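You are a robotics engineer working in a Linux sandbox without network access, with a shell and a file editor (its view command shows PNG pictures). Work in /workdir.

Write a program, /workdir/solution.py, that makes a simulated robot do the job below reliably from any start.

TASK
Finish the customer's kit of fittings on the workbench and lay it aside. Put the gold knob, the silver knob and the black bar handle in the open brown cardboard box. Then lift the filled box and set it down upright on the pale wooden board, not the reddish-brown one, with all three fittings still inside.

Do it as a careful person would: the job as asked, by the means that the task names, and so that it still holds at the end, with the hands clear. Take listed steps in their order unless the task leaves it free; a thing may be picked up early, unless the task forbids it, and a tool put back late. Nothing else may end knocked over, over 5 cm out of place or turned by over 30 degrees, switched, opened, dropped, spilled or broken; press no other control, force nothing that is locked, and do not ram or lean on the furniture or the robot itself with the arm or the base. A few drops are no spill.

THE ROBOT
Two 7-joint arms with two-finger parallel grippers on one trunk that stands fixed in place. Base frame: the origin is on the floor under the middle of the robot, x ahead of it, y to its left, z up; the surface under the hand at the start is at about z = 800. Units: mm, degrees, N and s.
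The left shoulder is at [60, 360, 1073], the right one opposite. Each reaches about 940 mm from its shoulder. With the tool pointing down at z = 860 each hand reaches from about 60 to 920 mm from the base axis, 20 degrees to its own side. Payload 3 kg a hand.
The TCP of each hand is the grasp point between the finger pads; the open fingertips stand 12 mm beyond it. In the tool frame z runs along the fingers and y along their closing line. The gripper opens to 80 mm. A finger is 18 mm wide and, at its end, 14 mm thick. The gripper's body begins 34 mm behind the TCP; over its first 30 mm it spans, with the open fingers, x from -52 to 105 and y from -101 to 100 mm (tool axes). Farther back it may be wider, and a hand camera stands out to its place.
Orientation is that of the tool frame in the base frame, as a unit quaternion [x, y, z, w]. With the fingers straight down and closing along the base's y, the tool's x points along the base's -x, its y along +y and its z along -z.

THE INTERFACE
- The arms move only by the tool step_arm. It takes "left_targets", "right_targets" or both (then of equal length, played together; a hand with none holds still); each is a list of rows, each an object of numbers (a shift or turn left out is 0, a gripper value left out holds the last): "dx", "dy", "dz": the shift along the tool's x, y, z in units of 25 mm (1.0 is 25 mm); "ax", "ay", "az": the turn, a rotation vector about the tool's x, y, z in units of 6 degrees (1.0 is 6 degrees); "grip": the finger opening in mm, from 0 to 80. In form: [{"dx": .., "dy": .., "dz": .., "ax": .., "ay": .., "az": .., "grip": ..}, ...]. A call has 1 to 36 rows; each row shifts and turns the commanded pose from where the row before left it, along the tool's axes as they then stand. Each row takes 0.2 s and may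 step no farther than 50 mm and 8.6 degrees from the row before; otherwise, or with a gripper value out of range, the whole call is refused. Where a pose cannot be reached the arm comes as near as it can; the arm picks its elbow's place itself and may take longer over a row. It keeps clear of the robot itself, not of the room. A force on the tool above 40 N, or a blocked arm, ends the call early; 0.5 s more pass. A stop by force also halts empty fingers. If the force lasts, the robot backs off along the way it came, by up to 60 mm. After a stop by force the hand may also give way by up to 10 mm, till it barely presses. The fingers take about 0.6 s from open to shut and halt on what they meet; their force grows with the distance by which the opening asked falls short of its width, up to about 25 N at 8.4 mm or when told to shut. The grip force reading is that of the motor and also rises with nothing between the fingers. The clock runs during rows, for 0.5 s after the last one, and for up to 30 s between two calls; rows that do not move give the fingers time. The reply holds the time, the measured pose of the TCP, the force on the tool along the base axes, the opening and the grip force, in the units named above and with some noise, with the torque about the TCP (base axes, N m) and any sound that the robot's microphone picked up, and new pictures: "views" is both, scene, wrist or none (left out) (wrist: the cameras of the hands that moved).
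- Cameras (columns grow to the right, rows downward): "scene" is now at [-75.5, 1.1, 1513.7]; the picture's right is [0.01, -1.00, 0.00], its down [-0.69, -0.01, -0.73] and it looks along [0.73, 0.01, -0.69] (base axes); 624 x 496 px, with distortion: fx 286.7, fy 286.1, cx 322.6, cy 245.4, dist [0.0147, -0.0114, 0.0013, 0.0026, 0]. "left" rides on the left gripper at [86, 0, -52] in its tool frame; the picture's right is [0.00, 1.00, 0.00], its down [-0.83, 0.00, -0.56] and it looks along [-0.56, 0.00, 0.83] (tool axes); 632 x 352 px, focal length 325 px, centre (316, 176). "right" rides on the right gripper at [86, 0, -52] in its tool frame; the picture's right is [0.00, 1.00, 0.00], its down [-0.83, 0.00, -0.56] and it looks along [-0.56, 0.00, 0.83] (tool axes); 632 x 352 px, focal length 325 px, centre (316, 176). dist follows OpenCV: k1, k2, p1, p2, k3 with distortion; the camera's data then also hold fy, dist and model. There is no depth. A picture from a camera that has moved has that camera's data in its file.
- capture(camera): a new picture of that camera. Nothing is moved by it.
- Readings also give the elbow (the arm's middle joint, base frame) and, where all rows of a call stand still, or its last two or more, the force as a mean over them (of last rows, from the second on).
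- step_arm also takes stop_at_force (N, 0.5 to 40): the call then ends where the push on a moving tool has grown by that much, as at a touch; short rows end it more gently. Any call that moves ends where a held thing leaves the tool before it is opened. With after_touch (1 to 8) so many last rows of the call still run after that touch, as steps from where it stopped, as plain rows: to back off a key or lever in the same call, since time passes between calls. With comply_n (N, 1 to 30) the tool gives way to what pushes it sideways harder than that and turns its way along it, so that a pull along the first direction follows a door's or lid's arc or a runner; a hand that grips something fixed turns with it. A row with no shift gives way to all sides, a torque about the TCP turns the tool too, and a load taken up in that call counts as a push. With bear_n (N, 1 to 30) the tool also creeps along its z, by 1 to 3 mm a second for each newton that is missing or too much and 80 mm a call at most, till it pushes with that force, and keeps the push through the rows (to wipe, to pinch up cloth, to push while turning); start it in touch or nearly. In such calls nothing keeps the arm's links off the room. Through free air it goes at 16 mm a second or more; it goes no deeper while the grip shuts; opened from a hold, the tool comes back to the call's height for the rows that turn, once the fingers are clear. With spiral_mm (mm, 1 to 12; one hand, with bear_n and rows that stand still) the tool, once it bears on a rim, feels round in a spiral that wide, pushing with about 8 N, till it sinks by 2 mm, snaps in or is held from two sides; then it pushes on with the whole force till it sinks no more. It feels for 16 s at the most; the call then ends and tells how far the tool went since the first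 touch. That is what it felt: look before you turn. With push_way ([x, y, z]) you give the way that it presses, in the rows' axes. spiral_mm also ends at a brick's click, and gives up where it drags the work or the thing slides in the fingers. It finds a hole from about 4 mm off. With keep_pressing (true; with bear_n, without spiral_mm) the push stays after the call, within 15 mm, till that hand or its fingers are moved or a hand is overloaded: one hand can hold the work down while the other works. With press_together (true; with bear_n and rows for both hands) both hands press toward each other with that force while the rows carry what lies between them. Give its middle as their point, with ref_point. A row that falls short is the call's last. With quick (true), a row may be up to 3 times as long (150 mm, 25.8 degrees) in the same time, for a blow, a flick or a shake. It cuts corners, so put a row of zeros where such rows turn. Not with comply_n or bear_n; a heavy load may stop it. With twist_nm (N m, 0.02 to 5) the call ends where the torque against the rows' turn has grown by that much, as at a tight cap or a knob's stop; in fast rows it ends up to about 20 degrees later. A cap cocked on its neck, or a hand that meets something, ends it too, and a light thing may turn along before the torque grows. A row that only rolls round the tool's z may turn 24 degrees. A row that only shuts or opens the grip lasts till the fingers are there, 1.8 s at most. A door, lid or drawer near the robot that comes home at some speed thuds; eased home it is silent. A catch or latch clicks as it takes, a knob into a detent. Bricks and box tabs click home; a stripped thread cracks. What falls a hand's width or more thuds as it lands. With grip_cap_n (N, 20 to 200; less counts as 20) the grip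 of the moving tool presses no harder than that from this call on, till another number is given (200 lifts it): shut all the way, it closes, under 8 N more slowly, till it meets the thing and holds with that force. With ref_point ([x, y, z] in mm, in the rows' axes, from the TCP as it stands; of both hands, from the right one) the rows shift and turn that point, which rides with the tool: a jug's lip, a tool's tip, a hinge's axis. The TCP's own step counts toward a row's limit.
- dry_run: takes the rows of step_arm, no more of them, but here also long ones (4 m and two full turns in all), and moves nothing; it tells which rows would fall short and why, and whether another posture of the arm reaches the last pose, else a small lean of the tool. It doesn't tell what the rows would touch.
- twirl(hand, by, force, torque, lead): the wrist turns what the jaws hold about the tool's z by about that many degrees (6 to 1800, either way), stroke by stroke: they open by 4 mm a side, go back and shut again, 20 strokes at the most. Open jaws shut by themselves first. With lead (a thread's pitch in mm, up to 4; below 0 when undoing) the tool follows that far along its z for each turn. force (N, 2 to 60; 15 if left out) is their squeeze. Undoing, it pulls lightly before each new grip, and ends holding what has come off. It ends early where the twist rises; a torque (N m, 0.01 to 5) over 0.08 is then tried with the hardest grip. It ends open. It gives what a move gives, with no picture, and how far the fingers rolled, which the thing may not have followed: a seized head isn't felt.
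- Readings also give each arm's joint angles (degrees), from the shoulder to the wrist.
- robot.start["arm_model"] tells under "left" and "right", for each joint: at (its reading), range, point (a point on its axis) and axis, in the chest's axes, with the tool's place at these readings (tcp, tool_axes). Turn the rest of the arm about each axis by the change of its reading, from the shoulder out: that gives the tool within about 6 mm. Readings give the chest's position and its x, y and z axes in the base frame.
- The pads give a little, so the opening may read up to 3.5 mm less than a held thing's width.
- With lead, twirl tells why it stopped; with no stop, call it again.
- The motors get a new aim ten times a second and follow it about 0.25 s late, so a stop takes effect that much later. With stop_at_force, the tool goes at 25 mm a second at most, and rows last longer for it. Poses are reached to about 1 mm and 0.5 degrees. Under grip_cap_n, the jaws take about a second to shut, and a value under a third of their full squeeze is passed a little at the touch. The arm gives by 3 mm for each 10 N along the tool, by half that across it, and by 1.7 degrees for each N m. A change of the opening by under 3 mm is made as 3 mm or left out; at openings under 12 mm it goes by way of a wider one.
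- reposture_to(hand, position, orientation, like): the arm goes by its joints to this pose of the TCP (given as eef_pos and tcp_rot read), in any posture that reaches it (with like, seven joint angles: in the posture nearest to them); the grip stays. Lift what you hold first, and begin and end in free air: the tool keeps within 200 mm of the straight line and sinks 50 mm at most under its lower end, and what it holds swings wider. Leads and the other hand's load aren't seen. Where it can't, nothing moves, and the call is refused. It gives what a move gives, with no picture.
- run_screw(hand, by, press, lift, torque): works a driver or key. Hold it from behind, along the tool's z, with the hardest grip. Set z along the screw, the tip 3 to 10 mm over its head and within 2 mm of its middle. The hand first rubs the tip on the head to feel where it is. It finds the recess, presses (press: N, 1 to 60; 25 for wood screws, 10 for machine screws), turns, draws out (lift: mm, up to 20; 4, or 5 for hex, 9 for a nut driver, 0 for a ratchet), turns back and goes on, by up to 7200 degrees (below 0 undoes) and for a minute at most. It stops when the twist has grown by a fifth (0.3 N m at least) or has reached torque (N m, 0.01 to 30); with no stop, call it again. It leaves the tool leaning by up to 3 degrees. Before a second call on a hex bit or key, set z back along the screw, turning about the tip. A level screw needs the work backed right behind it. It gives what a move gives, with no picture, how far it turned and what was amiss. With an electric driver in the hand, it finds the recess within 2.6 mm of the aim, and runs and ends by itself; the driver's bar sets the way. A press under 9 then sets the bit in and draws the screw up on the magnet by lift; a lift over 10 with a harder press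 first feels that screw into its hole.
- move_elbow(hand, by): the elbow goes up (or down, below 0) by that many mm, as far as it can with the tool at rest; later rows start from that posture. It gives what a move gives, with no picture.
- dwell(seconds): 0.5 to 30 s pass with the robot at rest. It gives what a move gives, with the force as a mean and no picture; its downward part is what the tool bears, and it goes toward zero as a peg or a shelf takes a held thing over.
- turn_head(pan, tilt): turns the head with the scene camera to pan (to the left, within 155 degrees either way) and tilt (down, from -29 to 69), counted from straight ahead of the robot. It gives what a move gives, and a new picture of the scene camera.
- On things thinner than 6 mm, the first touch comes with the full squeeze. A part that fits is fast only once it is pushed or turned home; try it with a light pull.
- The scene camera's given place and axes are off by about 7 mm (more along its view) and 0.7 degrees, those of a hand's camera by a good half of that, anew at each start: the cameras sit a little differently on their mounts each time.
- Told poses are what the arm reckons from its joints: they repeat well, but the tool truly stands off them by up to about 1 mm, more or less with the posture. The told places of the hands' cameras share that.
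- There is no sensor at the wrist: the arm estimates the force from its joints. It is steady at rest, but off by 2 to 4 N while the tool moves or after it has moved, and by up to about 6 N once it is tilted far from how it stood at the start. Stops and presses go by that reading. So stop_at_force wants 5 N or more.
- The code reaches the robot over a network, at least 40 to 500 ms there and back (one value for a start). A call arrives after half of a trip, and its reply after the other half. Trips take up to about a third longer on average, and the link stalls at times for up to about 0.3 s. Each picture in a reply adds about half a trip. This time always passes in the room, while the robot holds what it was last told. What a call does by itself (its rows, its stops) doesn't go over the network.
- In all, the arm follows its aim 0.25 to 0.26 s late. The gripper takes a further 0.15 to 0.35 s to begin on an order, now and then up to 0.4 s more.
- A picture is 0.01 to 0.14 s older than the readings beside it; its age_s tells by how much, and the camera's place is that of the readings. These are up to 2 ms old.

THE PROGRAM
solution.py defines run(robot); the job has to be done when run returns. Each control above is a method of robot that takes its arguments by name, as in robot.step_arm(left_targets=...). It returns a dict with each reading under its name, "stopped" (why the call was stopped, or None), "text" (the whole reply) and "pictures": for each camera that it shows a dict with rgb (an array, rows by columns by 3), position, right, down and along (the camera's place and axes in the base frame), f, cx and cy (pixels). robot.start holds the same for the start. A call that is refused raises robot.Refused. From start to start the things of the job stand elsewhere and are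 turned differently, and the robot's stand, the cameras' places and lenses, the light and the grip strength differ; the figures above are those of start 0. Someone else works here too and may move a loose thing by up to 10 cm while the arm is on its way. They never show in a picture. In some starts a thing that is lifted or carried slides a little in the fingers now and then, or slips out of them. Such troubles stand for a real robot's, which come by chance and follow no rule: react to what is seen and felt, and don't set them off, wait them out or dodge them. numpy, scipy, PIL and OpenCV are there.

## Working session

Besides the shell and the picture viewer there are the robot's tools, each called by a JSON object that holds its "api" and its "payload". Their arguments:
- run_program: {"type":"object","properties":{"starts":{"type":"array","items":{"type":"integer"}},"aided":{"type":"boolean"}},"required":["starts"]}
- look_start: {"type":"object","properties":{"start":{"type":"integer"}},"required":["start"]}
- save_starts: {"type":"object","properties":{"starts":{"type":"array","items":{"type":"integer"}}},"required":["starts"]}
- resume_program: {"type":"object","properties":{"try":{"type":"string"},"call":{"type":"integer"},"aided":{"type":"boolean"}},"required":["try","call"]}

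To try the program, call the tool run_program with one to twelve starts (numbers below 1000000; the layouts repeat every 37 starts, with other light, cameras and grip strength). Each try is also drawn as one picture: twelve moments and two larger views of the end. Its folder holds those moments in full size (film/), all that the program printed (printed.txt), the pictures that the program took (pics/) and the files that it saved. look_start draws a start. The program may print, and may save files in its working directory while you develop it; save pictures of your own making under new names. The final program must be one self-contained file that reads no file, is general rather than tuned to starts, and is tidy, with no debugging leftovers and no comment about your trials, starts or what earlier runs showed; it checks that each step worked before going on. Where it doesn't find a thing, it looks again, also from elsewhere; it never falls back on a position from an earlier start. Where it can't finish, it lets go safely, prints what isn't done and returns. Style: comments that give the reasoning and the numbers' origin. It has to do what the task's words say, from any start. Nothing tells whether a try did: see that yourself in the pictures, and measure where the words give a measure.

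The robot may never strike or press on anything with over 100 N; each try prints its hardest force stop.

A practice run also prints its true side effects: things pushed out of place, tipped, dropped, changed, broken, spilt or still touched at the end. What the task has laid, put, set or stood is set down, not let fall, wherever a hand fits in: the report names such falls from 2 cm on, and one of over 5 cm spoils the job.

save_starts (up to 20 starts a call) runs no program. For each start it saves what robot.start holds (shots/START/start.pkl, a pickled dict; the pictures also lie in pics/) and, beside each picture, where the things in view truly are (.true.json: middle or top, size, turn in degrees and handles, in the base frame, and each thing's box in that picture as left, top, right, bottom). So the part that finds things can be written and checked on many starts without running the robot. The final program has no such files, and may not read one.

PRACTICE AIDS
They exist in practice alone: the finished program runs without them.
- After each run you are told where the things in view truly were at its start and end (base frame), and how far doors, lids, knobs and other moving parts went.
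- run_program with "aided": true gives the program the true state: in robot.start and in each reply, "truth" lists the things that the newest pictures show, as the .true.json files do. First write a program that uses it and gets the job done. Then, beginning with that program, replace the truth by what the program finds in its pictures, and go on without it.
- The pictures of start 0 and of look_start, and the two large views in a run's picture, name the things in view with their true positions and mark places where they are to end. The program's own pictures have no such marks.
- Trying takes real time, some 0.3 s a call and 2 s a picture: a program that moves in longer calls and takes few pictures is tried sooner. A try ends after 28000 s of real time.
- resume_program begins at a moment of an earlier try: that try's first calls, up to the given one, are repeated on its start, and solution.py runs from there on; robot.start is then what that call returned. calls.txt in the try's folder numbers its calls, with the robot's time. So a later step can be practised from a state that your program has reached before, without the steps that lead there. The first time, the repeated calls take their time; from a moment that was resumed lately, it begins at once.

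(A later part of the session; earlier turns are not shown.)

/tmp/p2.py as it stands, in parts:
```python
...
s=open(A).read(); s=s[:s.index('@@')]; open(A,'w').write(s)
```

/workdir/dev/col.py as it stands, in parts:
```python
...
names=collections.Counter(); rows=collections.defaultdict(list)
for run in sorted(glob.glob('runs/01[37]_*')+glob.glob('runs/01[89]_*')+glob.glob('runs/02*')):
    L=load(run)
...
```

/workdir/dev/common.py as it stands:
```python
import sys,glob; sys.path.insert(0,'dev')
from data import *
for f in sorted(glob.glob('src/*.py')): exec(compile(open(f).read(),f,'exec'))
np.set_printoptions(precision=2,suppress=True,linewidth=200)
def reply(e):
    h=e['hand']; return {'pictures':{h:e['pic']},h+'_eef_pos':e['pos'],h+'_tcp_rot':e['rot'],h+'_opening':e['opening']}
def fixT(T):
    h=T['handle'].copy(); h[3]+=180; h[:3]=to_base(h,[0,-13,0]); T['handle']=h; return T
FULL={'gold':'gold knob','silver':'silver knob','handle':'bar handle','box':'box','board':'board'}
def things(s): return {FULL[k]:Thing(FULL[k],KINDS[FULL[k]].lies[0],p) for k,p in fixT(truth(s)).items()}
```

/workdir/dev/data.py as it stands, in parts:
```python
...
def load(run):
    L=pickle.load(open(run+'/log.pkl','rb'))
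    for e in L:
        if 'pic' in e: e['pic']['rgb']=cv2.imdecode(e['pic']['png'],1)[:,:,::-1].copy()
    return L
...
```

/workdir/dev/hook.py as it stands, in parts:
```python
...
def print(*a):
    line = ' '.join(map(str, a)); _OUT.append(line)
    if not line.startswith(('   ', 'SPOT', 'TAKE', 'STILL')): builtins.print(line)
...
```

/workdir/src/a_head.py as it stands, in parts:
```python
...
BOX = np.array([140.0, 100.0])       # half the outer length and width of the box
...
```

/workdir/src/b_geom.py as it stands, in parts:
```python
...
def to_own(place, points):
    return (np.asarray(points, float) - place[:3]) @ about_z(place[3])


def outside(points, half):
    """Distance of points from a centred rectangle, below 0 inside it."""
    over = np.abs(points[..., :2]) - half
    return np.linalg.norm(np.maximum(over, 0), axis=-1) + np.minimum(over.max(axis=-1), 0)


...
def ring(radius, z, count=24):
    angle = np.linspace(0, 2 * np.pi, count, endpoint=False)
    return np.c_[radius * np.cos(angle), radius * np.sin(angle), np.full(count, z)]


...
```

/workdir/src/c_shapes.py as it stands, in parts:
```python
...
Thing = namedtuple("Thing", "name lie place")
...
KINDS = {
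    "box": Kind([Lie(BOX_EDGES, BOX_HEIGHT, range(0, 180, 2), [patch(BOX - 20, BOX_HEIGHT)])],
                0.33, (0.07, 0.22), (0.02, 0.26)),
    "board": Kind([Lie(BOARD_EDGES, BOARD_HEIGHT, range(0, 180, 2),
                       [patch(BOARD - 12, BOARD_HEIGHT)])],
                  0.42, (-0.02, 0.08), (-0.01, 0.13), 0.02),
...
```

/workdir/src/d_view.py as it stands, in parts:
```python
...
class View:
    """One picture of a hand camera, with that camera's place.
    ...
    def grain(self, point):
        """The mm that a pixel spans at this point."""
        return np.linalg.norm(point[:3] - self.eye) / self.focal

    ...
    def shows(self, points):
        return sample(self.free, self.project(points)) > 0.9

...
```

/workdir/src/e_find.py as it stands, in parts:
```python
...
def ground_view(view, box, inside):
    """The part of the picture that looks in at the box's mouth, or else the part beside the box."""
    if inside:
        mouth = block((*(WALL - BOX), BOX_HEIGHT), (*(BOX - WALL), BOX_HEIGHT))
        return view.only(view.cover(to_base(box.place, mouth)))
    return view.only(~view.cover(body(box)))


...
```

```bash
cd /workdir && cat src/h_job.py
```

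```text
# ---------------------------------------------------------------------------- the job

class Job:
    def __init__(self, robot):
        self.arms = {hand: Arm(robot, hand) for hand in SHOULDER}
        self.arm = self.arms["left"]         # the one at work; the other is parked
        self.things = {}                     # where each was last seen, or is thought to be
        self.view = None                     # the newest close picture
        self.thing = self.grasp = None       # what the hand last went for, and how
        self.way_back = None                 # while the hand holds that: where it was taken
        self.tried = {name: [] for name in FITTINGS}     # the poses at which each was gripped
        self.turns_left = dict.fromkeys(FITTINGS, 5)     # tries at standing each up after a fall
        self.handled = set()                 # what may have fallen over
        self.span = None                     # corners of the area that the things first stood in
        self.set_by_hand = set()             # what has been set down, and not been taken since

    def use(self, hand):
        for arm in self.arms.values():
            if arm.hand != hand:
                arm.park()
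        self.arm = self.arms[hand]
        self.arm.rise()

    # ------------------------------------------------------------------------ looking

    def survey(self):
        for arm in self.arms.values():
            arm.calibrate()
        views = [arm.survey() for arm in self.arms.values()]
        for name in KINDS:
            thing = self.spot(name, views)
            if thing:
                self.things[name] = thing
        points = np.vstack([[650, 0, BENCH], *map(body, self.things.values())])[:, :2]
        self.span = points.min(axis=0), points.max(axis=0)

    def level(self, place):
        """What the box stands on at this place."""
        board = self.things.get("board")
        return BENCH + BOARD_HEIGHT * bool(board and outside(to_own(board.place, place[:3]), BOARD) < 0)

    def spot(self, name, views, near=None):
        """The best sighting of the thing in these pictures, or None.

        With near, the search is kept to the 10 cm that it may have been moved, and a bit more."""
        low, high = (AREA_LOW, AREA_HIGH) if near is None else (near[:2] - 125, near[:2] + 125)
        box, found = self.things.get("box"), []
        search = (low, high, name in self.handled, near is not None)
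        for view in views:
            if name == "box":
                found += find(name, view, BENCH if near is None else self.level(near), *search)
                continue
            if box and name in FITTINGS:
                inner = find(name, ground_view(view, box, True), box.place[2] + WALL, *search)
                found += [(score, thing) for score, thing in inner if contains(box, thing)]
            found += find(name, ground_view(view, box, False) if box else view, BENCH, *search)
        # Parts of another fitting, such as a post on its bar, can look like a fallen knob.
        found = [(score, thing) for score, thing in found if not thing.lie.top or box
                 and gaps(body(thing).mean(axis=0)[None], beside(thing, self.things, FITTINGS)) > 9]
        return max(found, key=lambda item: item[0])[1] if found else None

    def look_at(self, point, height, axis=None, in_vain=()):
        """Bring a camera over the point. A hand that holds something does the looking itself.

        Poses like those in_vain are shunned: the hand's shadow would fall there again."""
        choices = []
        for hand, arm in self.arms.items():
            if arm is self.arm or self.way_back is None:
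                far = 2.0 * (arm is not self.arm) + max(-arm.side * point[1] - 60, 0) / 30
                choices += cheapest((cost + far + likeness(pose, in_vain), hand, pose) for cost, pose
                                    in viewpoints(hand, arm.pose, point, height, axis))[:4]
        for _, hand, pose in cheapest(choices):
            self.use(hand)
            if self.arm.reaches(pose):
                self.arm.move(pose)
                self.view = self.arm.look()
                return True
        return False

    def look_closely(self, thing, in_vain):
        """Look straight at where the thing should be, and once more if it is well off that."""
        for _ in range(3):
            height = 240 if thing.name in FITTINGS else 340
            axis = None if "knob" in thing.name else thing.place[3]
            if not self.look_at(thing.place[:3], height, axis, in_vain):
                return None
            seen = self.spot(thing.name, [self.view], thing.place)
            if seen is None:
                in_vain.append(self.arm.pose)
                return None
            if (np.linalg.norm(seen.place[:2] - thing.place[:2]) < 30
                    and (thing.name != "box" or seen.place[2] == self.level(seen.place))):
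                break
            thing = seen
        return seen

    def hints(self, name):
        """Where the thing might be: where it was, then what a search of the bench turns up."""
        last = self.things.get(name)
        if last:
            yield last
        centre = last.place[:2] if last else np.array([650, 0])
        stations = sorted(product((570, 800), (-450, -150, 150, 450)),
                          key=lambda station: np.linalg.norm(station - centre))
        for x, y in [centre, *stations]:
            if self.look_at(np.array([x, y, BENCH]), 380):
                yield self.spot(name, [self.view])

    def locate(self, name):
        in_vain = []
        for hint in self.hints(name):
            thing = hint and self.look_closely(hint, in_vain)
            if thing:
                self.settle(thing)
                return thing
        self.things.pop(name, None)
        self.handled.add(name)               # it may have been knocked over unnoticed
        raise Stuck(f"the {name} is nowhere to be seen")

    def settle(self, thing):
        """Note where the thing is. What is in the box goes with the box."""
        box = self.things.get("box")
        if thing.name == "box" and box:
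            # The box looks the same from both ends, so it is taken to have turned the least.
            thing.place[3] = box.place[3] + wrap(thing.place[3] - box.place[3], 180)
            self.things = with_box_at(thing.place, self.things)
        self.things[thing.name] = thing

    def note(self, thing, place):
        """Note where the hand has brought the thing."""
        if thing.name == "box":
            self.things = with_box_at(place, self.things)
        else:
            self.things[thing.name] = thing._replace(place=place)

    # ------------------------------------------------------------------------ taking and putting

    def last_look(self, thing):
        """From over the thing, see that neither it nor the box was moved. Gives its small shift."""
        view, box = self.arm.look(), self.things["box"]
        if not stands_still(view, box):
            raise Snag("the box isn't where it was")
        # A wall of the box may hide a fitting from here; then the fingers have to tell.
        ground = ground_view(view, box, contains(box, thing))
        if thing.name == "box" or ground.shows(body(thing)).mean() < 0.6:
            return np.zeros(2)
        # The known outline comes first: in the hand's shadow the colours fade, and from this
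        # slant a search can take a lying knob for a standing one.
        place, match, _ = fit(ground, thing.lie.edges, thing.place, len(thing.lie.yaws) > 1)
        seen = thing._replace(place=place) if match > KINDS[thing.name].least else None
        if match < 0.55:
            seen = self.spot(thing.name, [view], thing.place) or seen
        if seen is None or cKDTree(body(thing)).query(body(seen))[0].max() > 6:
            self.things[thing.name] = seen or thing
            raise Snag(f"the {thing.name} isn't where it was")
        return seen.place[:2] - thing.place[:2]

    def take(self, thing, grasp):
        """Come down on the thing from over it, grip it and try the grip."""
        arm, (pose, opening) = self.arm, coming_down(thing.place, grasp)
        self.thing, self.grasp = thing, grasp
        arm.move(at_height(pose, TRAVEL))
        arm.grip(opening)
        pose[:2] += self.last_look(thing)
        if thing.name in FITTINGS:
            self.tried[thing.name].append(pose)
            self.handled.add(thing.name)
        # The fingers feel for the ground, which they find within 2 mm of where it should be.
        # After a slip a fitting may also lie on the board, and the box may lean on a tool.
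        depth, leeway = (0, 25) if thing.name == "box" else (3, BOARD_HEIGHT + 2)
        touched = arm.sink(at_height(pose, pose[2] - depth), depth + 6, 5)
        if touched and arm.pose[2] > pose[2] + leeway:
            raise Snag(f"the hand met something over the {thing.name}")
        # Fingers that were told to shut would shoot a knob away if it wedged out of them.
        arm.grip(grasp.width - 4 if grasp.wedges else 0)
        width = arm.opening
        # The pads give by up to 3.5 mm; a standing knob that reads narrower is held too high up.
        if not (grasp.width - 3.3 if grasp.wedges else grasp.width / 2) < width < grasp.width + 4:
            raise Snag(f"the fingers shut to {width} mm on the {thing.name}")
        # A bad grip shows on a lift that is too low for a fall to matter.
        self.way_back = arm.pose
        self.set_by_hand -= {thing.name, "box"}
        arm.rise(arm.pose[2] + 12, step=4)
        if grasp.wedges and arm.opening > width - 1.2:
            arm.grip(0, LIGHT)               # from now on the fingers follow a slide
        if arm.opening < width - 1.2:
            raise Snag(f"the {thing.name} slides in the fingers")

    def holds(self):
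        """A knob that has slid right down to its foot still has over half its width."""
        return self.way_back is not None and self.arm.opening > self.grasp.width / 2

    def note_held(self):
        """Note the held thing as under the hand, which is where it would be after a slip."""
        self.note(self.thing, at_height(held_place(self.arm.pose, self.grasp), BENCH))

    def carry(self, *poses, **pace):
        """Move with the thing in hand, and feel that it is still there afterward."""
        self.arm.move(*poses, **pace)
        if not self.holds():
            raise Snag(f"the {self.thing.name} slipped out")

    def set_down(self, place, depth=5):
        """Lower the held thing till it rests at the place, let go and rise.

        Gives False if it meets something higher up. It may have slid in the fingers: the box by
        the depth of their grip, a knob by 2 mm for each mm that it reads narrower."""
        arm, grasp, pose = self.arm, self.grasp, held_pose(place, self.grasp)
        is_box = self.thing.name == "box"
        slack = 40 if is_box else 14 + 2 * max(grasp.width - 2 - arm.opening, 0)
        # The box's weight comes off the hand first, and counts toward the touch.
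        touched = arm.sink(at_height(pose, pose[2] - depth), slack + depth, 7 if is_box else 5)
        if not self.holds():
            raise Snag(f"the {self.thing.name} slipped out")
        if touched and arm.pose[2] > pose[2] + slack:
            return False
        arm.grip(grasp.opening)
        self.way_back = None
        self.set_by_hand.add(self.thing.name)
        self.note(self.thing, place)
        arm.rise()
        return True

    def let_go(self):
        """After a snag: put back what is still held, open, and rise."""
        arm, home = self.arm, self.way_back
        if home is not None:
            try:
                arm.play([REST] * 5)         # time for emptied fingers to shut
                if self.holds() and np.linalg.norm((arm.pose - home)[:2]) > 10:
                    level = home[2] + BOX_LIFT if self.thing.name == "box" else TRAVEL
                    arm.rise(level)
                    arm.move(at_height(home, arm.pose[2]), step=15, turn=4)
            except Snag as snag:
                print(f"The {self.thing.name} can't be brought back: {snag}")
            try:
                if self.holds():
                    arm.sink(at_height(arm.pose, home[2] - 5), 25, 7)
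            except Snag as snag:
                print(f"The {self.thing.name} can't be set down: {snag}")
            self.note_held()
            self.way_back = None
        arm.grip(self.grasp.opening if self.grasp else 80)
        arm.rise()

    # ------------------------------------------------------------------------ the steps

    def first_in_reach(self, plans):
        """Cost, grasp and poses of the first plan that its arm can follow; that arm is put to work."""
        for cost, hand, grasp, poses in plans[:12]:
            self.use(hand)
            if self.arm.reaches(at_height(poses[0], TRAVEL), *poses):
                return cost, grasp, poses
        return np.inf, None, None

    def route_into_box(self, thing, grasp):
        """The way to the best place in the box that the hand reaches with what it holds."""
        arm = self.arm
        ends = [(cost, held_pose(place, grasp))
                for cost, place in places_in_box(arm.hand, thing, grasp, self.things)]
        for _, end in cheapest((cost + abs(way(arm.hand, arm.pose, end)[3]) / 180, end)
                               for cost, end in ends):
            route = carry_route(thing, grasp, arm.pose, end, self.things["box"])
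            if arm.reaches(*route):
                return route
        raise Snag(f"the hand finds no place for the {thing.name}")

    def put_in(self, thing, grasp):
        """Carry the held fitting into the box and set it down."""
        arm = self.arm
        for _ in range(3):
            up, beside_box, over, end = self.route_into_box(thing, grasp)
            # The hand stops to look beside the box: what falls there can always be taken again.
            self.carry(up, beside_box, step=25)
            view = arm.look()
            load = to_base(held_place(arm.pose, grasp), thing.lie.edges.point)
            if stands_still(view.only(~view.cover(load)), self.things["box"]):
                # Without a guard the fingertips go only 27 mm under the rim: the arm gives by
                # 3 mm for each 10 N, so they can't press with 100 N even on a wall.
                self.carry(over, over, at_height(end, end[2] + BOX_HEIGHT - WALL - 27), step=30)
                if self.set_down(held_place(end, grasp)):
                    return
            print(f"The way down isn't free for the {thing.name}; looking at the box again.")
            self.locate("box")
        raise Snag(f"the {thing.name} doesn't go in")

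    def has_fallen_over(self, thing):
        return bool(thing.lie.top) and self.turns_left[thing.name] > 0

    def look_into_box(self):
        """Find the box. Gives those of its contents that this one picture shows in it."""
        box, contents = self.locate("box"), {}
        for name in FITTINGS:
            last = self.things.get(name)
            seen = last and contains(box, last) and self.spot(name, [self.view], last.place)
            if seen and contains(box, seen):
                contents[name] = self.things[name] = seen
        return contents

    def is_packed(self, name, contents):
        """Whether the fitting stands in the box, set down by hand. In doubt, look closer."""
        def as_it_should(thing):
            return (contains(self.things["box"], thing) and name in self.set_by_hand
                    and not self.has_fallen_over(thing))

        return name in contents and as_it_should(contents[name]) or as_it_should(self.locate(name))

    def pack(self, name):
        """One try at a fitting. Gives True once it is seen to be in the box."""
        if self.is_packed(name, self.look_into_box()):
            return True
        box, thing = self.things["box"], self.things[name]
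        if not stands_still(self.view, box):
            raise Snag("the box isn't where it was")
        if self.has_fallen_over(thing) and self.stand_up(thing):
            return False
        cost, grasp, _ = self.first_in_reach(
            packing_plans(thing, self.things, self.view, self.tried[name]))
        if contains(box, thing) and (grasp is None or len(self.tried[name]) > 4):
            print(f"The {name} fell into the box where no hand gets it; it stays as it is.")
            self.set_by_hand.add(name)
            self.turns_left[name] = 0
            return True
        if cost > AWKWARD and not contains(box, thing):
            working = self.arm.hand
            if self.make_room(thing, cost):
                return False
            if grasp is None:
                raise Stuck(f"no grasp gets the {name} into the box")
            self.use(working)
        self.take(thing, grasp)
        self.put_in(thing, grasp)
        return False

    def doubtful_ground(self, moved):
        return clutter(moved, self.things, [arm.survey() for arm in self.arms.values()])

    def stand_up(self, thing):
        """One try at standing a fallen knob on its head. Gives False if no hand gets at it."""
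        _, grasp, poses = self.first_in_reach(standing_plans(
            thing, self.things, self.view, self.tried[thing.name], self.doubtful_ground(thing), self.span))
        if grasp is None:
            return False
        print(f"The {thing.name} has fallen over; standing it up.")
        self.take(thing, grasp)
        self.turns_left[thing.name] -= 1
        self.carry(*poses[1:3], at_height(poses[3], BENCH + 70), step=25)
        if self.arm.sink(poses[3], 12, 5) and self.arm.pose[2] > poses[3][2] + 20:
            raise Snag(f"something is in the way of the {thing.name}")
        self.arm.grip(grasp.opening + 10)
        self.note_held()
        self.way_back = None
        self.tried[thing.name].clear()
        self.arm.rise()
        return True

    def make_room(self, thing, cost):
        """Shift the box, which stands too far off for the hands or too near the fitting.

        Gives False if there is no place for it that makes the packing clearly easier."""
        for _, place in bare_places(self.things, self.doubtful_ground(self.things["box"]))[:20]:
            plans = packing_plans(thing, with_box_at(place, self.things), self.view,
                                  self.tried[thing.name])
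            if plans and plans[0][0] < cost - 4:
                print(f"Shifting the box, to get the {thing.name} into it.")
                self.carry_box(place)
                return True
        return False

    def carry_box(self, goal):
        _, grasp, poses = self.first_in_reach(box_plans(self.things, goal))
        if grasp is None:
            raise Snag("no hand can carry the box to its place")
        self.take(self.things["box"], grasp)
        self.carry(poses[1], step=8)
        self.carry(*poses[2:-1], step=15, turn=4)
        # Should the board have been moved, the box goes on down to the bench.
        if not self.set_down(held_place(poses[-1], grasp), goal[2] - BENCH + 5):
            raise Snag("something is in the way of the box")

    def board_under(self, box):
        """The board, where the box stands over it.

        The box is the larger and hides it, unless the board was moved while the box was on its
        way. Then it sticks out, and shows from over one of the long walls."""
        views, board = [self.view], self.things["board"]
        for side in (-1, 1):
            if self.look_at(to_base(box.place, (0, side * (BOX[1] + 20), 0)), 340, box.place[3]):
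                views.append(self.view)
        self.settle(self.spot("board", views, board.place) or board)
        return self.things["board"]

    def lay_aside(self):
        """One try at the box. Gives True once it is seen to stand on the middle of the board."""
        box, board = self.locate("box"), self.things.get("board")
        covered = board and outside(to_own(box.place, board.place[:3]), BOX) < 0
        board = self.board_under(box) if covered else self.locate("board")
        if np.linalg.norm((box.place - board.place)[:2]) < 20 and "box" in self.set_by_hand:
            return True
        self.carry_box(at_height(board.place, BENCH + BOARD_HEIGHT))
        return False

    def achieve(self, step, *arguments):
        """Try the step till it is seen to be done. Gives whether it was."""
        for _ in range(TRIES):
            try:
                if step(*arguments):
                    return True
            except Stuck as stuck:
                print(f"No use trying again now: {stuck}")
                self.let_go()
                return False
            except Snag as snag:
                print(f"Trying again: {snag}")
                self.let_go()
        return False

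    def work(self):
        """Do the job. Gives what isn't done."""
        self.survey()
        # A later round may succeed: one fitting can lie in the way of another.
        for _ in range(3):
            undone = [f"the {name} isn't in the box" for name in FITTINGS
                      if not self.achieve(self.pack, name)]
            if undone or not self.achieve(self.lay_aside):
                undone.append("the box doesn't stand on the pale board")
                continue
            contents = self.look_into_box()
            undone = [f"the {name} hasn't stayed put" for name in FITTINGS
                      if not self.is_packed(name, contents)]
            if not undone:
                break
        return undone


def run(robot):
    job = Job(robot)
    try:
        undone = job.work()
    except (Snag, robot.Refused) as trouble:
        undone = [f"the job broke off, since {trouble}"]
    try:
        job.let_go()
        job.arm.park()
    except (Snag, robot.Refused) as trouble:
        print(f"The hand stays where it is: {trouble}")
    print("Not done: " + "; ".join(undone) if undone else "Done: the filled box stands on the pale board.")
```

```bash
cd /workdir && cat dev/hook.py dev/e9.py dev/e8.py dev/ed.py dev/sum.py dev/pics.py dev/zoom.py dev/lying.py; ls runs | tail -30
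```

```text
# ======== development logging
import pickle, time
_run = run
_LOG = []
_SHORT = {'open order box': 'box', 'bar handle': 'bar handle', 'pale shelf blank': 'board', 'cabinet knob': 'knob'}
class _Proxy:
    def __init__(s, r): s._r = r; s.start = r.start; s.Refused = r.Refused; s.last = r.start
    def __getattr__(s, n):
        f = getattr(s._r, n)
        def g(**k):
            out = f(**k)
            if n == 'dry_run':
                if 'fall short' in out['text']: print('   dry:', out['text'][:150])
                return out
            s.last = out
            h = 'left' if 'left_targets' in k else 'right'
            rows = k.get(h + '_targets', [])
            print(f"   #{len(_LOG)} t{out['time']:.0f} {h[0]} n{len(rows)} {out[h+'_eef_pos']} op {out[h+'_opening']} F {out[h+'_wrist_force']} T {out[h+'_ft_torque']}", 'guard' * ('stop_at_force' in k), (out['stopped'] or '')[:110], out.get('sound', ''), 'PIC' * ('views' in k))
            if 'views' in k:
                p = dict(out['pictures'][h]); p['png'] = cv2.imencode('.png', p.pop('rgb')[:, :, ::-1])[1]
                a = _JOB[0].arms[h]
                _LOG.append(dict(hand=h, pic=p, truth=out.get('truth'), pos=out[h+'_eef_pos'], rot=out[h+'_tcp_rot'], opening=out[h+'_opening'], mount=a.mount, bench=a.bench_tone, time=out['time'],
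                                 known={n: ([i for i, l in enumerate(KINDS[n].lies) if l is t.lie][0], t.place.copy()) for n, t in _JOB[0].things.items()}, spots=[]))
            return out
        return g
_JOB = []; np.set_printoptions(suppress=True)
_init, _spot, _take, _still, _find = Job.__init__, Job.spot, Job.take, stands_still, find
_BEST = []
def find(*a):
    r = _find(*a); _BEST.extend(r); return r
def _i(s, r): _JOB.append(s); _init(s, r)
def _s(s, name, views, near=None):
    _BEST.clear(); t = _spot(s, name, views, near); msg = 'none'
    if t:
        sc = [c for c, x in _BEST if x is t][0]
        msg = f"{t.place.round(1)} lie{[i for i, l in enumerate(KINDS[name].lies) if l is t.lie][0]} sc {sc:.2f}"
        T = [x for x in (s.arm.robot.last.get('truth') or []) if _SHORT.get(x['name'], '?') in name]
        c = to_base(t.place, [0, 13 * (name == 'bar handle'), 0])
        if T:
            x = min(T, key=lambda x: np.linalg.norm(x['centre'][:2] - c[:2]))
            msg += f" err {np.linalg.norm(x['centre'][:2] - c[:2]):.1f} z {x['foot_top_z']} tilt {x['tilt']}"
    if _LOG: _LOG[-1]['spots'].append((name, near))
    print('SPOT', name, msg); return t
def _t(s, thing, grasp):
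    print('TAKE', thing.name, s.arm.hand, grasp.pose.round(1)); _take(s, thing, grasp)
def stands_still(view, box):
    r = _still(view, box); e = box.lie.edges
    print('STILL', r, [np.round(fit(view, Edges(*(v[np.abs(e.tangent[:, a]) > 0.9] for v in e)), box.place)[1:], 2).tolist() for a in (0, 1)]); return r
Job.__init__, Job.spot, Job.take = _i, _s, _t
import builtins
_OUT = []
def print(*a):
    line = ' '.join(map(str, a)); _OUT.append(line)
    if not line.startswith(('   ', 'SPOT', 'TAKE', 'STILL')): builtins.print(line)
def run(robot):
    try: _run(_Proxy(robot))
    finally:
        pickle.dump(_LOG, open('log.pkl', 'wb')); open('trace.txt', 'w').write('\n'.join(_OUT) + '\n')

_put = Job.put_in; _DONE = set(); _RNG = []
def _p(s, thing, grasp):
    if thing.name in _DONE: return _put(s, thing, grasp)
    if not _RNG: _RNG.append(np.random.default_rng(int(abs(s.arm.robot.start['left_eef_pos'][0] * 10)) + SEED))
    rng = _RNG[0]; _DONE.add(thing.name); arm = s.arm
    up, gate, over, end = s.route_into_box(thing, grasp)
    mode = rng.choice(MODES[thing.name])
    if mode == 'none': return _put(s, thing, grasp)
    at = gate + (over - gate) * rng.uniform(0.45, 1) if 'box' in mode else up + way(arm.hand, up, gate) * rng.uniform(0.1, 1)
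    if 'tip' in mode:
        for d in (rng.uniform(50, 60), -55):
            t = at + [0, 0, 10, 0, d]
            if -40 < t[4] < 62 and arm.reaches(up, t): at = t; break
    print('DROP', thing.name, mode, at.round(), 'own', to_own(s.things['box'].place, at[:3]).round())
    s.carry(up, at, step=25)
    arm.grip(46); arm.grip(0)
    raise Snag('dropped for practice')
Job.put_in = _p
SEED = 0
MODES = {'gold knob': ['tip', 'tipbox', 'box'], 'silver knob': ['tip', 'tipbox', 'tipbox', 'box'], 'bar handle': ['bench', 'none', 'none', 'tip']}

def _cal(self):
    self.grip(80); view = self.survey(); self.mount = true_mount([view]); self.bench_tone = view.tone(patch((200, 350), BENCH, (750, 280 * self.side)))
Arm.calibrate = _cal
def sub(f, a, b):
    s=open(f).read(); assert s.count(a)==1,(f,a,s.count(a)); open(f,'w').write(s.replace(a,b))
def between(f, a, b, new):
    s=open(f).read(); i=s.index(a); j=s.index(b,i); open(f,'w').write(s[:i]+new+s[j:])
A,B,C,D,E,F,G,H=('src/'+n for n in ('a_head.py','b_geom.py','c_shapes.py','d_view.py','e_find.py','f_plan.py','g_arm.py','h_job.py'))
import sys,glob,re,numpy as np
for d in sorted(glob.glob(f'runs/{sys.argv[1]}_*')):
    L=open(d+'/trace.txt').read().split('\n')
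    S={}
    for l in L:
        m=re.match(r'SPOT (\w+).* lie(\d) sc ([\d.]+)(?: err ([\d.]+))?',l)
        if m: S.setdefault(m[1],[]).append((float(m[3]),float(m[4] or 0),int(m[2])))
    st=[(a,b) for l in L if l.startswith('STILL True') for a,b in eval(l[11:]) if b>.12]
    print(d[5:],' '.join(f"{k}:{min(x[0] for x in v):.2f}/{max(x[1] for x in v[1:] or v):.0f}{'L' if any(x[2] for x in v) else ''}" for k,v in S.items()),'still',min(st)[0] if st else '', 'none',sum('none' in l for l in L if l.startswith('SPOT') and 'board' not in l),'dry',sum('dry:' in l for l in L),'|',' '.join(re.sub(r'TAKE (\w\w).* (l|r)\w+ \[.* (-?\d+)\. *\]',r'\1\2\3',l) for l in L if l.startswith('TAKE')))
from show import *
# usage: pics.py run:index[:name] ... : draws what find() sees of that thing
ims=[]
for a in sys.argv[1:]:
    run,i,*name=a.split(':'); e=load('runs/'+run)[int(i)]; v=View(reply(e),e['hand'],e['mount'],e['bench']); F=[]
    K={n:Thing(n,KINDS[n].lies[l],p) for n,(l,p) in e['known'].items()}
    if name:
        n=FULL[name[0]]
        F=find(n,ground_view(v,K['box'],False) if 'box' in K else v,800,AREA_LOW,AREA_HIGH)
        if 'box' in K: F+=find(n,ground_view(v,K['box'],True),K['box'].place[2]+WALL,AREA_LOW,AREA_HIGH)
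        print(a,[(round(float(s),2),[k for k,l in enumerate(KINDS[n].lies) if l is t.lie][0],t.place.round().tolist()) for s,t in sorted(F,key=lambda x:-x[0])[:3]])
    ims.append(draw(v,e['pic']['rgb'],[t for s,t in sorted(F,key=lambda x:-x[0])[:2]],(0,0,255)))
while len(ims)%2: ims.append(ims[0]*0)
cv2.imwrite('dev/t.png',np.vstack([np.hstack(ims[i:i+2]) for i in range(0,len(ims),2)]))
from show import *
# usage: zoom.py run:index:x,y ... crops round that bench point, with fits of all lies
ims=[]
for a in sys.argv[1:]:
    run,i,xy=a.split(':'); e=load('runs/'+run)[int(i)]; v=View(reply(e),e['hand'],e['mount'],e['bench']); p=np.array([*map(float,xy.split(','))])
    z=p[2] if len(p)>2 else 800
    u=v.project(np.array([*p[:2],z+12])); S=5; R=40
    M=np.float32([[S,0,S*(R-u[0])],[0,S,S*(R-u[1])]])
    im=cv2.warpAffine(e['pic']['rgb'][:,:,::-1],M,(2*R*S,2*R*S),flags=cv2.INTER_CUBIC); raw=im.copy(); out=[]
    for lie,col in zip(KNOB_LIES,((0,255,0),(255,0,0),(0,0,255))):
        G=guesses(v,lie,z,p[:2]-25,p[:2]+25)[:4]
        if not len(G): continue
        pl,m,s=max((fit(v,lie.edges,g,len(lie.yaws)>1) for g in G),key=lambda x:x[1]); out.append((round(float(m),2),pl.round(1).tolist()))
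        if lie is KNOB_LIES[1]: continue
        pts,_=v.outline(lie.edges,pl)
        for q in v.project(to_base(pl,pts)): cv2.circle(im,tuple(np.int32(np.round(S*(q-u+R)))),1,col,-1)
    print(a,out); ims.append(np.vstack([raw,im]))
cv2.imwrite('dev/t.png',np.hstack(ims))
from show import *
# all views with a truly tipped knob in sight: scores of the lying model near the truth
for run in sorted(sum((glob.glob(f'runs/{a}') for a in sys.argv[1:]),[])):
    L=load(run); n=0
    for i,e in enumerate(L):
        if 'box' not in e['known']: continue
        for t in e['truth'] or []:
            if 'knob' not in t['name'] or t['tilt']<40 or t['centre'][2]<790: continue
            v=View(reply(e),e['hand'],e['mount'],e['bench']); c=np.array(t['centre']); box=Thing('box',KINDS['box'].lies[0],e['known']['box'][1])
            inside=outside(to_own(box.place,c),BOX)<0; w=ground_view(v,box,inside); z=800+WALL*inside
            if not w.shows(c[None])[0] or v.grain(c)>1.5: continue
            lie=KNOB_LIES[2]; G=guesses(w,lie,z,c[:2]-25,c[:2]+25)[:6]
            if not len(G): continue
            p,m,s=max((fit(w,lie.edges,g) for g in G),key=lambda x:x[1]); n+=1
            if n<=7: print(run[5:],i,'in ' if inside else 'out',f'grain {v.grain(c):.2f}',c[:2],p[[0,1,3]].round(),f'm {m:.2f} s {s:.2f}',w.tone(to_base(p,lie.patches[0])),[x for x in e['spots']][:1] and e['spots'][0][0])
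018_start18
018_start2
018_start4
018_start6
018_start8
019_start20
019_start23
019_start24
019_start25
019_start27
019_start28
019_start29
019_start30
019_start31
019_start32
019_start33
019_start34
020_start31
021_start30
022_start30
023_start30
024_start35
024_start36
024_start41
024_start42
025_start35
025_start36
025_start42
025_start43
025_start44
```

```bash
cd /workdir && cat dev/show.py; cd dev; cd ..; PYTHONPATH=dev python3 dev/lying.py '025_*' '024_*' 2>&1 | head -90
```

```text
from common import *
def draw(v,rgb,ths,col=(0,255,0)):
    im=rgb[:,:,::-1].copy()
    for t in ths:
        pts,_=v.outline(t.lie.edges,t.place)
        for u in v.project(to_base(t.place,pts)): cv2.circle(im,tuple(np.int32(np.round(u))),0,col,-1)
    return im
if __name__=='__main__':
  ims=[]
  for run in sorted(glob.glob('runs/007_*')):
    L=load(run); T=things(num(run))
    for e in L[:2]:
        h=e['hand']; k='bar handle' if h=='left' else 'silver knob'
        M=true_mount([View(reply(e),h)]); B=View(reply(e),h,M).tone(patch((200,350),800,(750,250 if h=='left' else -300)))
        v=View(reply(e),h,M,B); w=v.only(~v.cover(body(T['box'])))
        F=find(k,w,800,AREA_LOW,AREA_HIGH)
        good=[t for s,t in F if np.linalg.norm(t.place[:2]-T[k].place[:2])<8]; bad=[t for s,t in F if np.linalg.norm(t.place[:2]-T[k].place[:2])>30]
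        if not good or bad:
            print(num(run),k,len(good),len(bad),[w.tone(to_base(T[k].place,p)) for p in T[k].lie.patches],[[w.tone(to_base(t.place,p)) for p in t.lie.patches] for t in bad[:1]])
            ims.append(draw(w,e['pic']['rgb'],bad[:1],(0,0,255)))
  while len(ims)%2: ims.append(ims[0]*0)
  cv2.imwrite('dev/t.png',np.vstack([np.hstack(ims[i:i+2]) for i in range(0,len(ims),2)]))
Traceback (most recent call last):
  File "/workdir/dev/lying.py", line 1, in <module>
    from show import *
  File "/workdir/dev/show.py", line 1, in <module>
    from common import *
  File "/workdir/dev/common.py", line 2, in <module>
    from data import *
  File "/workdir/dev/data.py", line 1, in <module>
    import pickle,cv2,glob,numpy as np,json,re
ModuleNotFoundError: No module named 'cv2'
```

```bash
cd /workdir && echo $PYTHONPATH; cat dev/common.py dev/data.py; python3 dev/lying.py '025_*' '024_*' 2>&1 | head -90
```

```text
import sys,glob; sys.path.insert(0,'dev')
from data import *
for f in sorted(glob.glob('src/*.py')): exec(compile(open(f).read(),f,'exec'))
np.set_printoptions(precision=2,suppress=True,linewidth=200)
def reply(e):
    h=e['hand']; return {'pictures':{h:e['pic']},h+'_eef_pos':e['pos'],h+'_tcp_rot':e['rot'],h+'_opening':e['opening']}
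def fixT(T):
    h=T['handle'].copy(); h[3]+=180; h[:3]=to_base(h,[0,-13,0]); T['handle']=h; return T
FULL={'gold':'gold knob','silver':'silver knob','handle':'bar handle','box':'box','board':'board'}
def things(s): return {FULL[k]:Thing(FULL[k],KINDS[FULL[k]].lies[0],p) for k,p in fixT(truth(s)).items()}
import pickle,cv2,glob,numpy as np,json,re
def load(run):
    L=pickle.load(open(run+'/log.pkl','rb'))
    for e in L:
        if 'pic' in e: e['pic']['rgb']=cv2.imdecode(e['pic']['png'],1)[:,:,::-1].copy()
    return L
def truth(s):
    T={}
    for c in ['scene','left','right']:
        for t in json.load(open(f'shots/{s%37}/pics/000_{c}.true.json'))['things']:
            n=t['name']
            k={'open order box':'box','bar handle':'handle','pale shelf blank':'board'}.get(n)
            if n=='cabinet knob': k='gold' if t['centre'][1]>100 else 'silver'
            if k: T[k]=np.array([*t['centre'][:2],800,t['yaw']])
    return T
def num(run): return int(re.search(r'start(\d+)',run).group(1))
024_start35 15 in  grain 1.12 [576.  43.] [569.  36. 142.] m 0.54 s 1.00 [-0.5  -0.04 -0.16] box
024_start35 16 in  grain 0.75 [576.  43.] [570.  37. 141.] m 0.54 s 1.00 [-0.5  -0.03 -0.16] silver knob
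024_start35 17 in  grain 0.72 [576.  43.] [571.  37. 138.] m 0.34 s 1.00 [-0.11 -0.03 -0.12] silver knob
024_start35 18 in  grain 1.18 [576.  43.] [569.  36. 140.] m 0.49 s 1.00 [-0.29 -0.05 -0.16] silver knob
024_start35 19 in  grain 0.72 [576.  43.] [571.  37. 143.] m 0.42 s 1.00 [-0.16 -0.03 -0.11] silver knob
024_start35 20 in  grain 1.21 [576.  43.] [575.  36. 158.] m 0.38 s 1.00 [-0.31 -0.02 -0.12] silver knob
024_start35 28 in  grain 1.12 [576.  43.] [569.  36. 142.] m 0.54 s 1.00 [-0.64 -0.04 -0.17] box
024_start36 19 in  grain 1.10 [648.  11.] [651.  21. 330.] m 0.44 s 1.00 [-0.17 -0.01 -0.09] box
024_start36 20 in  grain 0.75 [648.  11.] [652.  20. 326.] m 0.49 s 1.00 [-0.14 -0.03 -0.13] silver knob
024_start36 21 in  grain 0.73 [648.  11.] [652.  19. 325.] m 0.41 s 1.00 [-0.13 -0.02 -0.11] silver knob
024_start36 22 in  grain 1.17 [648.  11.] [651.  19. 328.] m 0.46 s 1.00 [ 0.06 -0.03 -0.13] silver knob
024_start36 25 in  grain 1.40 [648.  11.] [627.  -3. 137.] m 0.46 s 0.29 [-0.19  0.04 -0.02] silver knob
024_start36 31 in  grain 1.01 [648.  11.] [648.  21. 332.] m 0.42 s 1.00 [-0.23 -0.01 -0.11] box
024_start36 34 in  grain 1.10 [648.  11.] [650.  22. 336.] m 0.40 s 0.91 [-0.18 -0.01 -0.1 ] box
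024_start42 20 out grain 0.71 [604. -48.] [611. -51. 235.] m 0.42 s 0.91 [-0.07 -0.03 -0.12] silver knob
024_start42 21 out grain 1.15 [604. -48.] [612. -51. 219.] m 0.42 s 0.60 [-0.17 -0.03 -0.13] silver knob
024_start42 22 out grain 1.21 [604. -48.] [603. -53. 228.] m 0.51 s 0.60 [-0.31 -0.06 -0.16] silver knob
024_start42 23 out grain 1.42 [604. -48.] [613. -59. 232.] m 0.28 s 0.72 [-0.37 -0.04 -0.09] silver knob
024_start42 37 out grain 1.23 [604. -48.] [606. -61. 227.] m 0.39 s 0.82 [-0.34 -0.06 -0.15] bar handle
024_start42 38 out grain 1.42 [604. -48.] [583. -48.  82.] m 0.22 s 0.41 [-0.   -0.06 -0.17] bar handle
024_start42 46 out grain 1.03 [604. -48.] [593. -29.  34.] m 0.43 s 0.54 [-0.61 -0.03 -0.16] box
025_start35 19 in  grain 1.08 [652.  45.] [648.  36. 137.] m 0.40 s 1.00 [-0.53 -0.03 -0.14] box
025_start35 20 in  grain 0.73 [652.  45.] [647.  36. 122.] m 0.34 s 1.00 [-0.6  -0.04 -0.16] silver knob
025_start35 21 in  grain 0.72 [652.  45.] [645.  40. 124.] m 0.39 s 1.00 [-0.17 -0.04 -0.13] silver knob
025_start35 24 in  grain 0.63 [652.  45.] [646.  39. 125.] m 0.44 s 0.78 [-0.35 -0.05 -0.16] silver knob
025_start35 26 out grain 0.73 [ 669. -112.] [ 662. -119.  123.] m 0.25 s 1.00 [-0.37 -0.07 -0.18] silver knob
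025_start35 27 out grain 1.17 [ 669. -112.] [ 660. -117.  112.] m 0.47 s 1.00 [-0.26 -0.06 -0.15] silver knob
025_start35 28 out grain 0.73 [ 669. -112.] [ 660. -116.  112.] m 0.33 s 1.00 [-0.34 -0.07 -0.16] silver knob
025_start36 15 in  grain 1.12 [537.  12.] [530.  15.  91.] m 0.31 s 1.00 [-0.64  0.01 -0.13] box
025_start36 16 in  grain 0.73 [537.  12.] [540.  22.  -7.] m 0.38 s 1.00 [-0.27 -0.01 -0.11] silver knob
025_start36 17 in  grain 1.17 [537.  12.] [538.  22. -10.] m 0.38 s 1.00 [-0.43 -0.02 -0.14] silver knob
025_start36 18 in  grain 1.30 [537.  12.] [531.  15.  97.] m 0.32 s 1.00 [-0.26  0.03 -0.03] silver knob
025_start36 26 in  grain 1.05 [537.  12.] [539.  22. 346.] m 0.48 s 1.00 [-0.3  -0.03 -0.12] box
025_start36 30 in  grain 1.12 [537.  12.] [527.  -7. 162.] m 0.34 s 0.48 [-0.51 -0.02 -0.17] box
025_start36 31 in  grain 1.12 [537.  12.] [519.  -1. 142.] m 0.31 s 0.62 [-0.58 -0.01 -0.17] box
025_start42 15 out grain 1.01 [683. -86.] [678. -96. 157.] m 0.35 s 1.00 [-0.1  -0.05 -0.14] box
025_start42 16 out grain 0.72 [683. -86.] [678. -95. 156.] m 0.46 s 1.00 [-0.21 -0.05 -0.15] silver knob
025_start42 19 out grain 0.62 [683. -86.] [680. -91. 158.] m 0.52 s 0.71 [ 0.12 -0.05 -0.14] silver knob
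025_start42 21 out grain 0.71 [684. -90.] [681. -95. 151.] m 0.43 s 1.00 [ 0.07 -0.04 -0.13] silver knob
025_start42 24 out grain 0.63 [684. -90.] [682. -95. 156.] m 0.40 s 1.00 [ 0.2  -0.05 -0.13] silver knob
025_start42 26 out grain 0.72 [ 738. -179.] [ 755. -179.  284.] m 0.17 s 1.00 [-0.32 -0.02 -0.08] silver knob
025_start42 29 out grain 0.60 [ 738. -179.] [ 731. -180.   91.] m 0.48 s 1.00 [-0.08 -0.07 -0.17] silver knob
025_start43 8 out grain 0.73 [537. 386.] [534. 394.  19.] m 0.72 s 1.00 [-0.18  0.08  0.26] gold knob
025_start43 9 out grain 0.71 [537. 386.] [534. 395.  19.] m 0.76 s 1.00 [-0.44  0.09  0.26] gold knob
025_start43 10 out grain 1.48 [537. 386.] [535. 392.  20.] m 0.69 s 1.00 [-0.16  0.07  0.26] []
025_start43 12 out grain 0.66 [537. 386.] [534. 395.  19.] m 0.73 s 1.00 [-0.51  0.1   0.24] []
```

```bash
cd /workdir && python3 dev/zoom.py 025_start35:26:669,-112 025_start35:27:669,-112 025_start42:26:738,-179 025_start42:29:738,-179 025_start36:16:537,12,804.5
```

```text
025_start35:26:669,-112 [(0.24, [641.8, -116.5, 800.0, 0.0]), (0.16, [665.7, -113.0, 800.0, 0.0]), (0.21, [668.1, -114.7, 800.0, 21.0])]
025_start35:27:669,-112 [(0.3, [669.2, -115.0, 800.0, 0.0]), (0.28, [665.6, -114.6, 800.0, 0.0]), (0.47, [659.8, -117.3, 800.0, 111.5])]
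025_start42:26:738,-179 [(0.24, [745.4, -172.4, 800.0, 0.0]), (0.24, [722.9, -177.7, 800.0, 0.0]), (0.17, [755.5, -178.6, 800.0, 284.2])]
025_start42:29:738,-179 [(0.21, [735.0, -184.2, 800.0, 0.0]), (0.28, [742.8, -184.1, 800.0, 0.0]), (0.48, [730.9, -180.0, 800.0, 90.8])]
025_start36:16:537,12,804.5 [(0.19, [531.4, 4.4, 804.5, 0.0]), (0.16, [524.0, 1.9, 804.5, 0.0]), (0.38, [539.6, 21.6, 804.5, -7.4])]
```

View /workdir/dev/t.png

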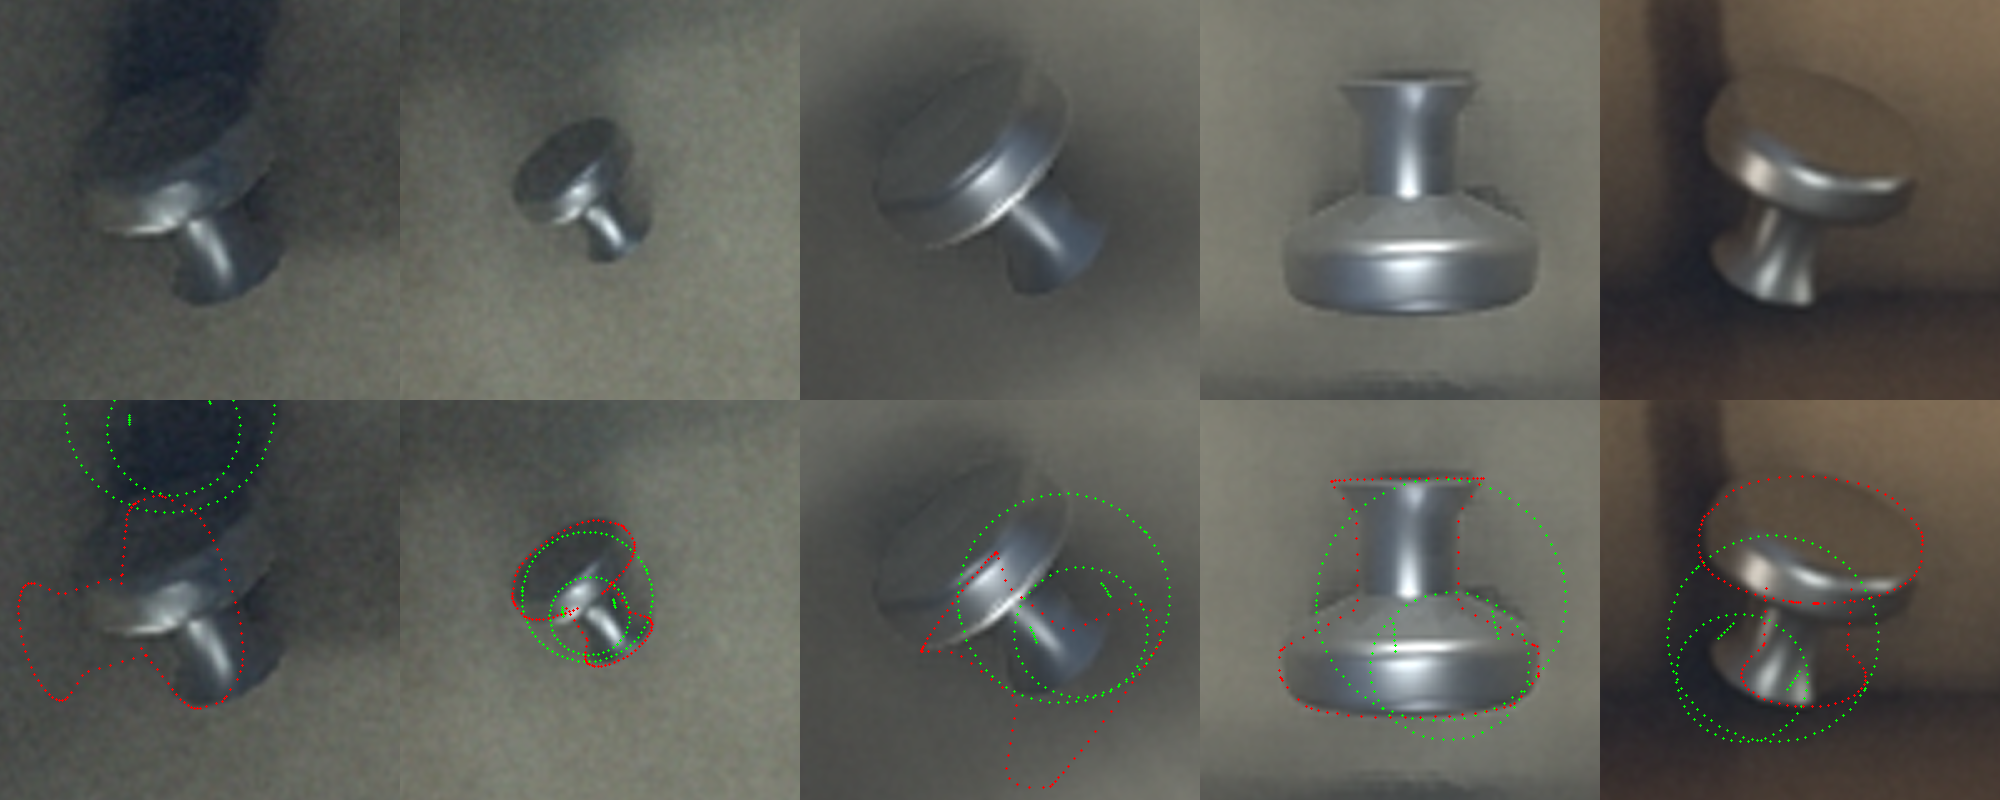

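```bash
cd /workdir && cat > dev/lyset.py <<'EOF'
from show import *
# collect views with a truly tipped knob
S=[]
for run in sorted(glob.glob('runs/01[2-9]_*')+glob.glob('runs/02*')):
    try: L=load(run)
    except Exception: continue
    for i,e in enumerate(L):
        if 'known' not in e or 'box' not in e['known']: continue
        for t in e['truth'] or []:
            if 'knob' not in t['name'] or t['tilt']<40 or t['centre'][2]<790 or t['centre'][2]>830: continue
            v=View(reply(e),e['hand'],e['mount'],e['bench']); c=np.array(t['centre']); box=Thing('box',KINDS['box'].lies[0],e['known']['box'][1])
            inside=outside(to_own(box.place,c),BOX)<0; w=ground_view(v,box,inside)
            if w.shows(c+ring(14,0)).mean()<0.8 or v.grain(c)>1.3: continue
            S.append(dict(run=run,i=i,e=e,t=t,inside=inside,box=box.place))
pickle.dump(S,open('dev/lyset.pkl','wb'))
from collections import Counter
C=Counter((s['run'][5:],tuple(s['t']['centre']),s['t']['tilt'],s['t']['yaw'],bool(s['inside'])) for s in S)
for k,n in C.items(): print(k,n)
print(S[0]['t'])
EOF
python3 dev/lyset.py
```

```text
('019_start30', (492.0, 299.0, 812.0), 104, 73.0, False) 10
('019_start31', (701.0, 16.0, 816.0), 104, 55.0, True) 6
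('020_start31', (701.0, 16.0, 816.0), 104, 55.0, True) 9
('020_start31', (891.0, -359.0, 828.0), 104, 34.0, True) 3
('021_start30', (492.0, 299.0, 812.0), 104, 73.0, False) 20
('022_start30', (492.0, 299.0, 812.0), 104, 73.0, False) 2
('022_start30', (591.0, -50.0, 816.0), 104, 0.0, True) 5
('022_start30', (632.0, -347.0, 828.0), 104, -42.0, True) 4
('023_start30', (492.0, 299.0, 812.0), 104, 73.0, False) 2
('024_start35', (576.0, 43.0, 816.0), 104, -48.0, True) 43
('024_start35', (560.0, 126.0, 816.0), 104, -108.0, True) 2
('024_start35', (580.0, 106.0, 816.0), 104, -107.0, True) 2
('024_start36', (648.0, 11.0, 816.0), 104, -44.0, True) 23
('024_start42', (604.0, -48.0, 812.0), 104, -123.0, False) 1
('025_start35', (652.0, 45.0, 816.0), 104, -94.0, True) 3
('025_start35', (669.0, -112.0, 812.0), 104, 151.0, False) 21
('025_start36', (537.0, 12.0, 816.0), 104, -34.0, True) 14
('025_start42', (683.0, -86.0, 812.0), 104, -35.0, False) 2
('025_start42', (684.0, -90.0, 812.0), 104, -40.0, False) 2
('025_start42', (738.0, -179.0, 812.0), 104, -99.0, False) 2
('025_start42', (763.0, -214.0, 812.0), 104, -136.0, False) 2
('025_start42', (790.0, -213.0, 812.0), 104, -24.0, False) 5
('025_start42', (737.0, -230.0, 812.0), 104, -41.0, False) 41
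('025_start43', (537.0, 386.0, 812.0), 104, -150.0, False) 3
{'name': 'cabinet knob', 'centre': [492.0, 299.0, 812.0], 'size': [32.0, 30.0, 26.0], 'yaw': 73.0, 'tilt': 104, 'foot_top_z': [794.0, 829.0]}
```

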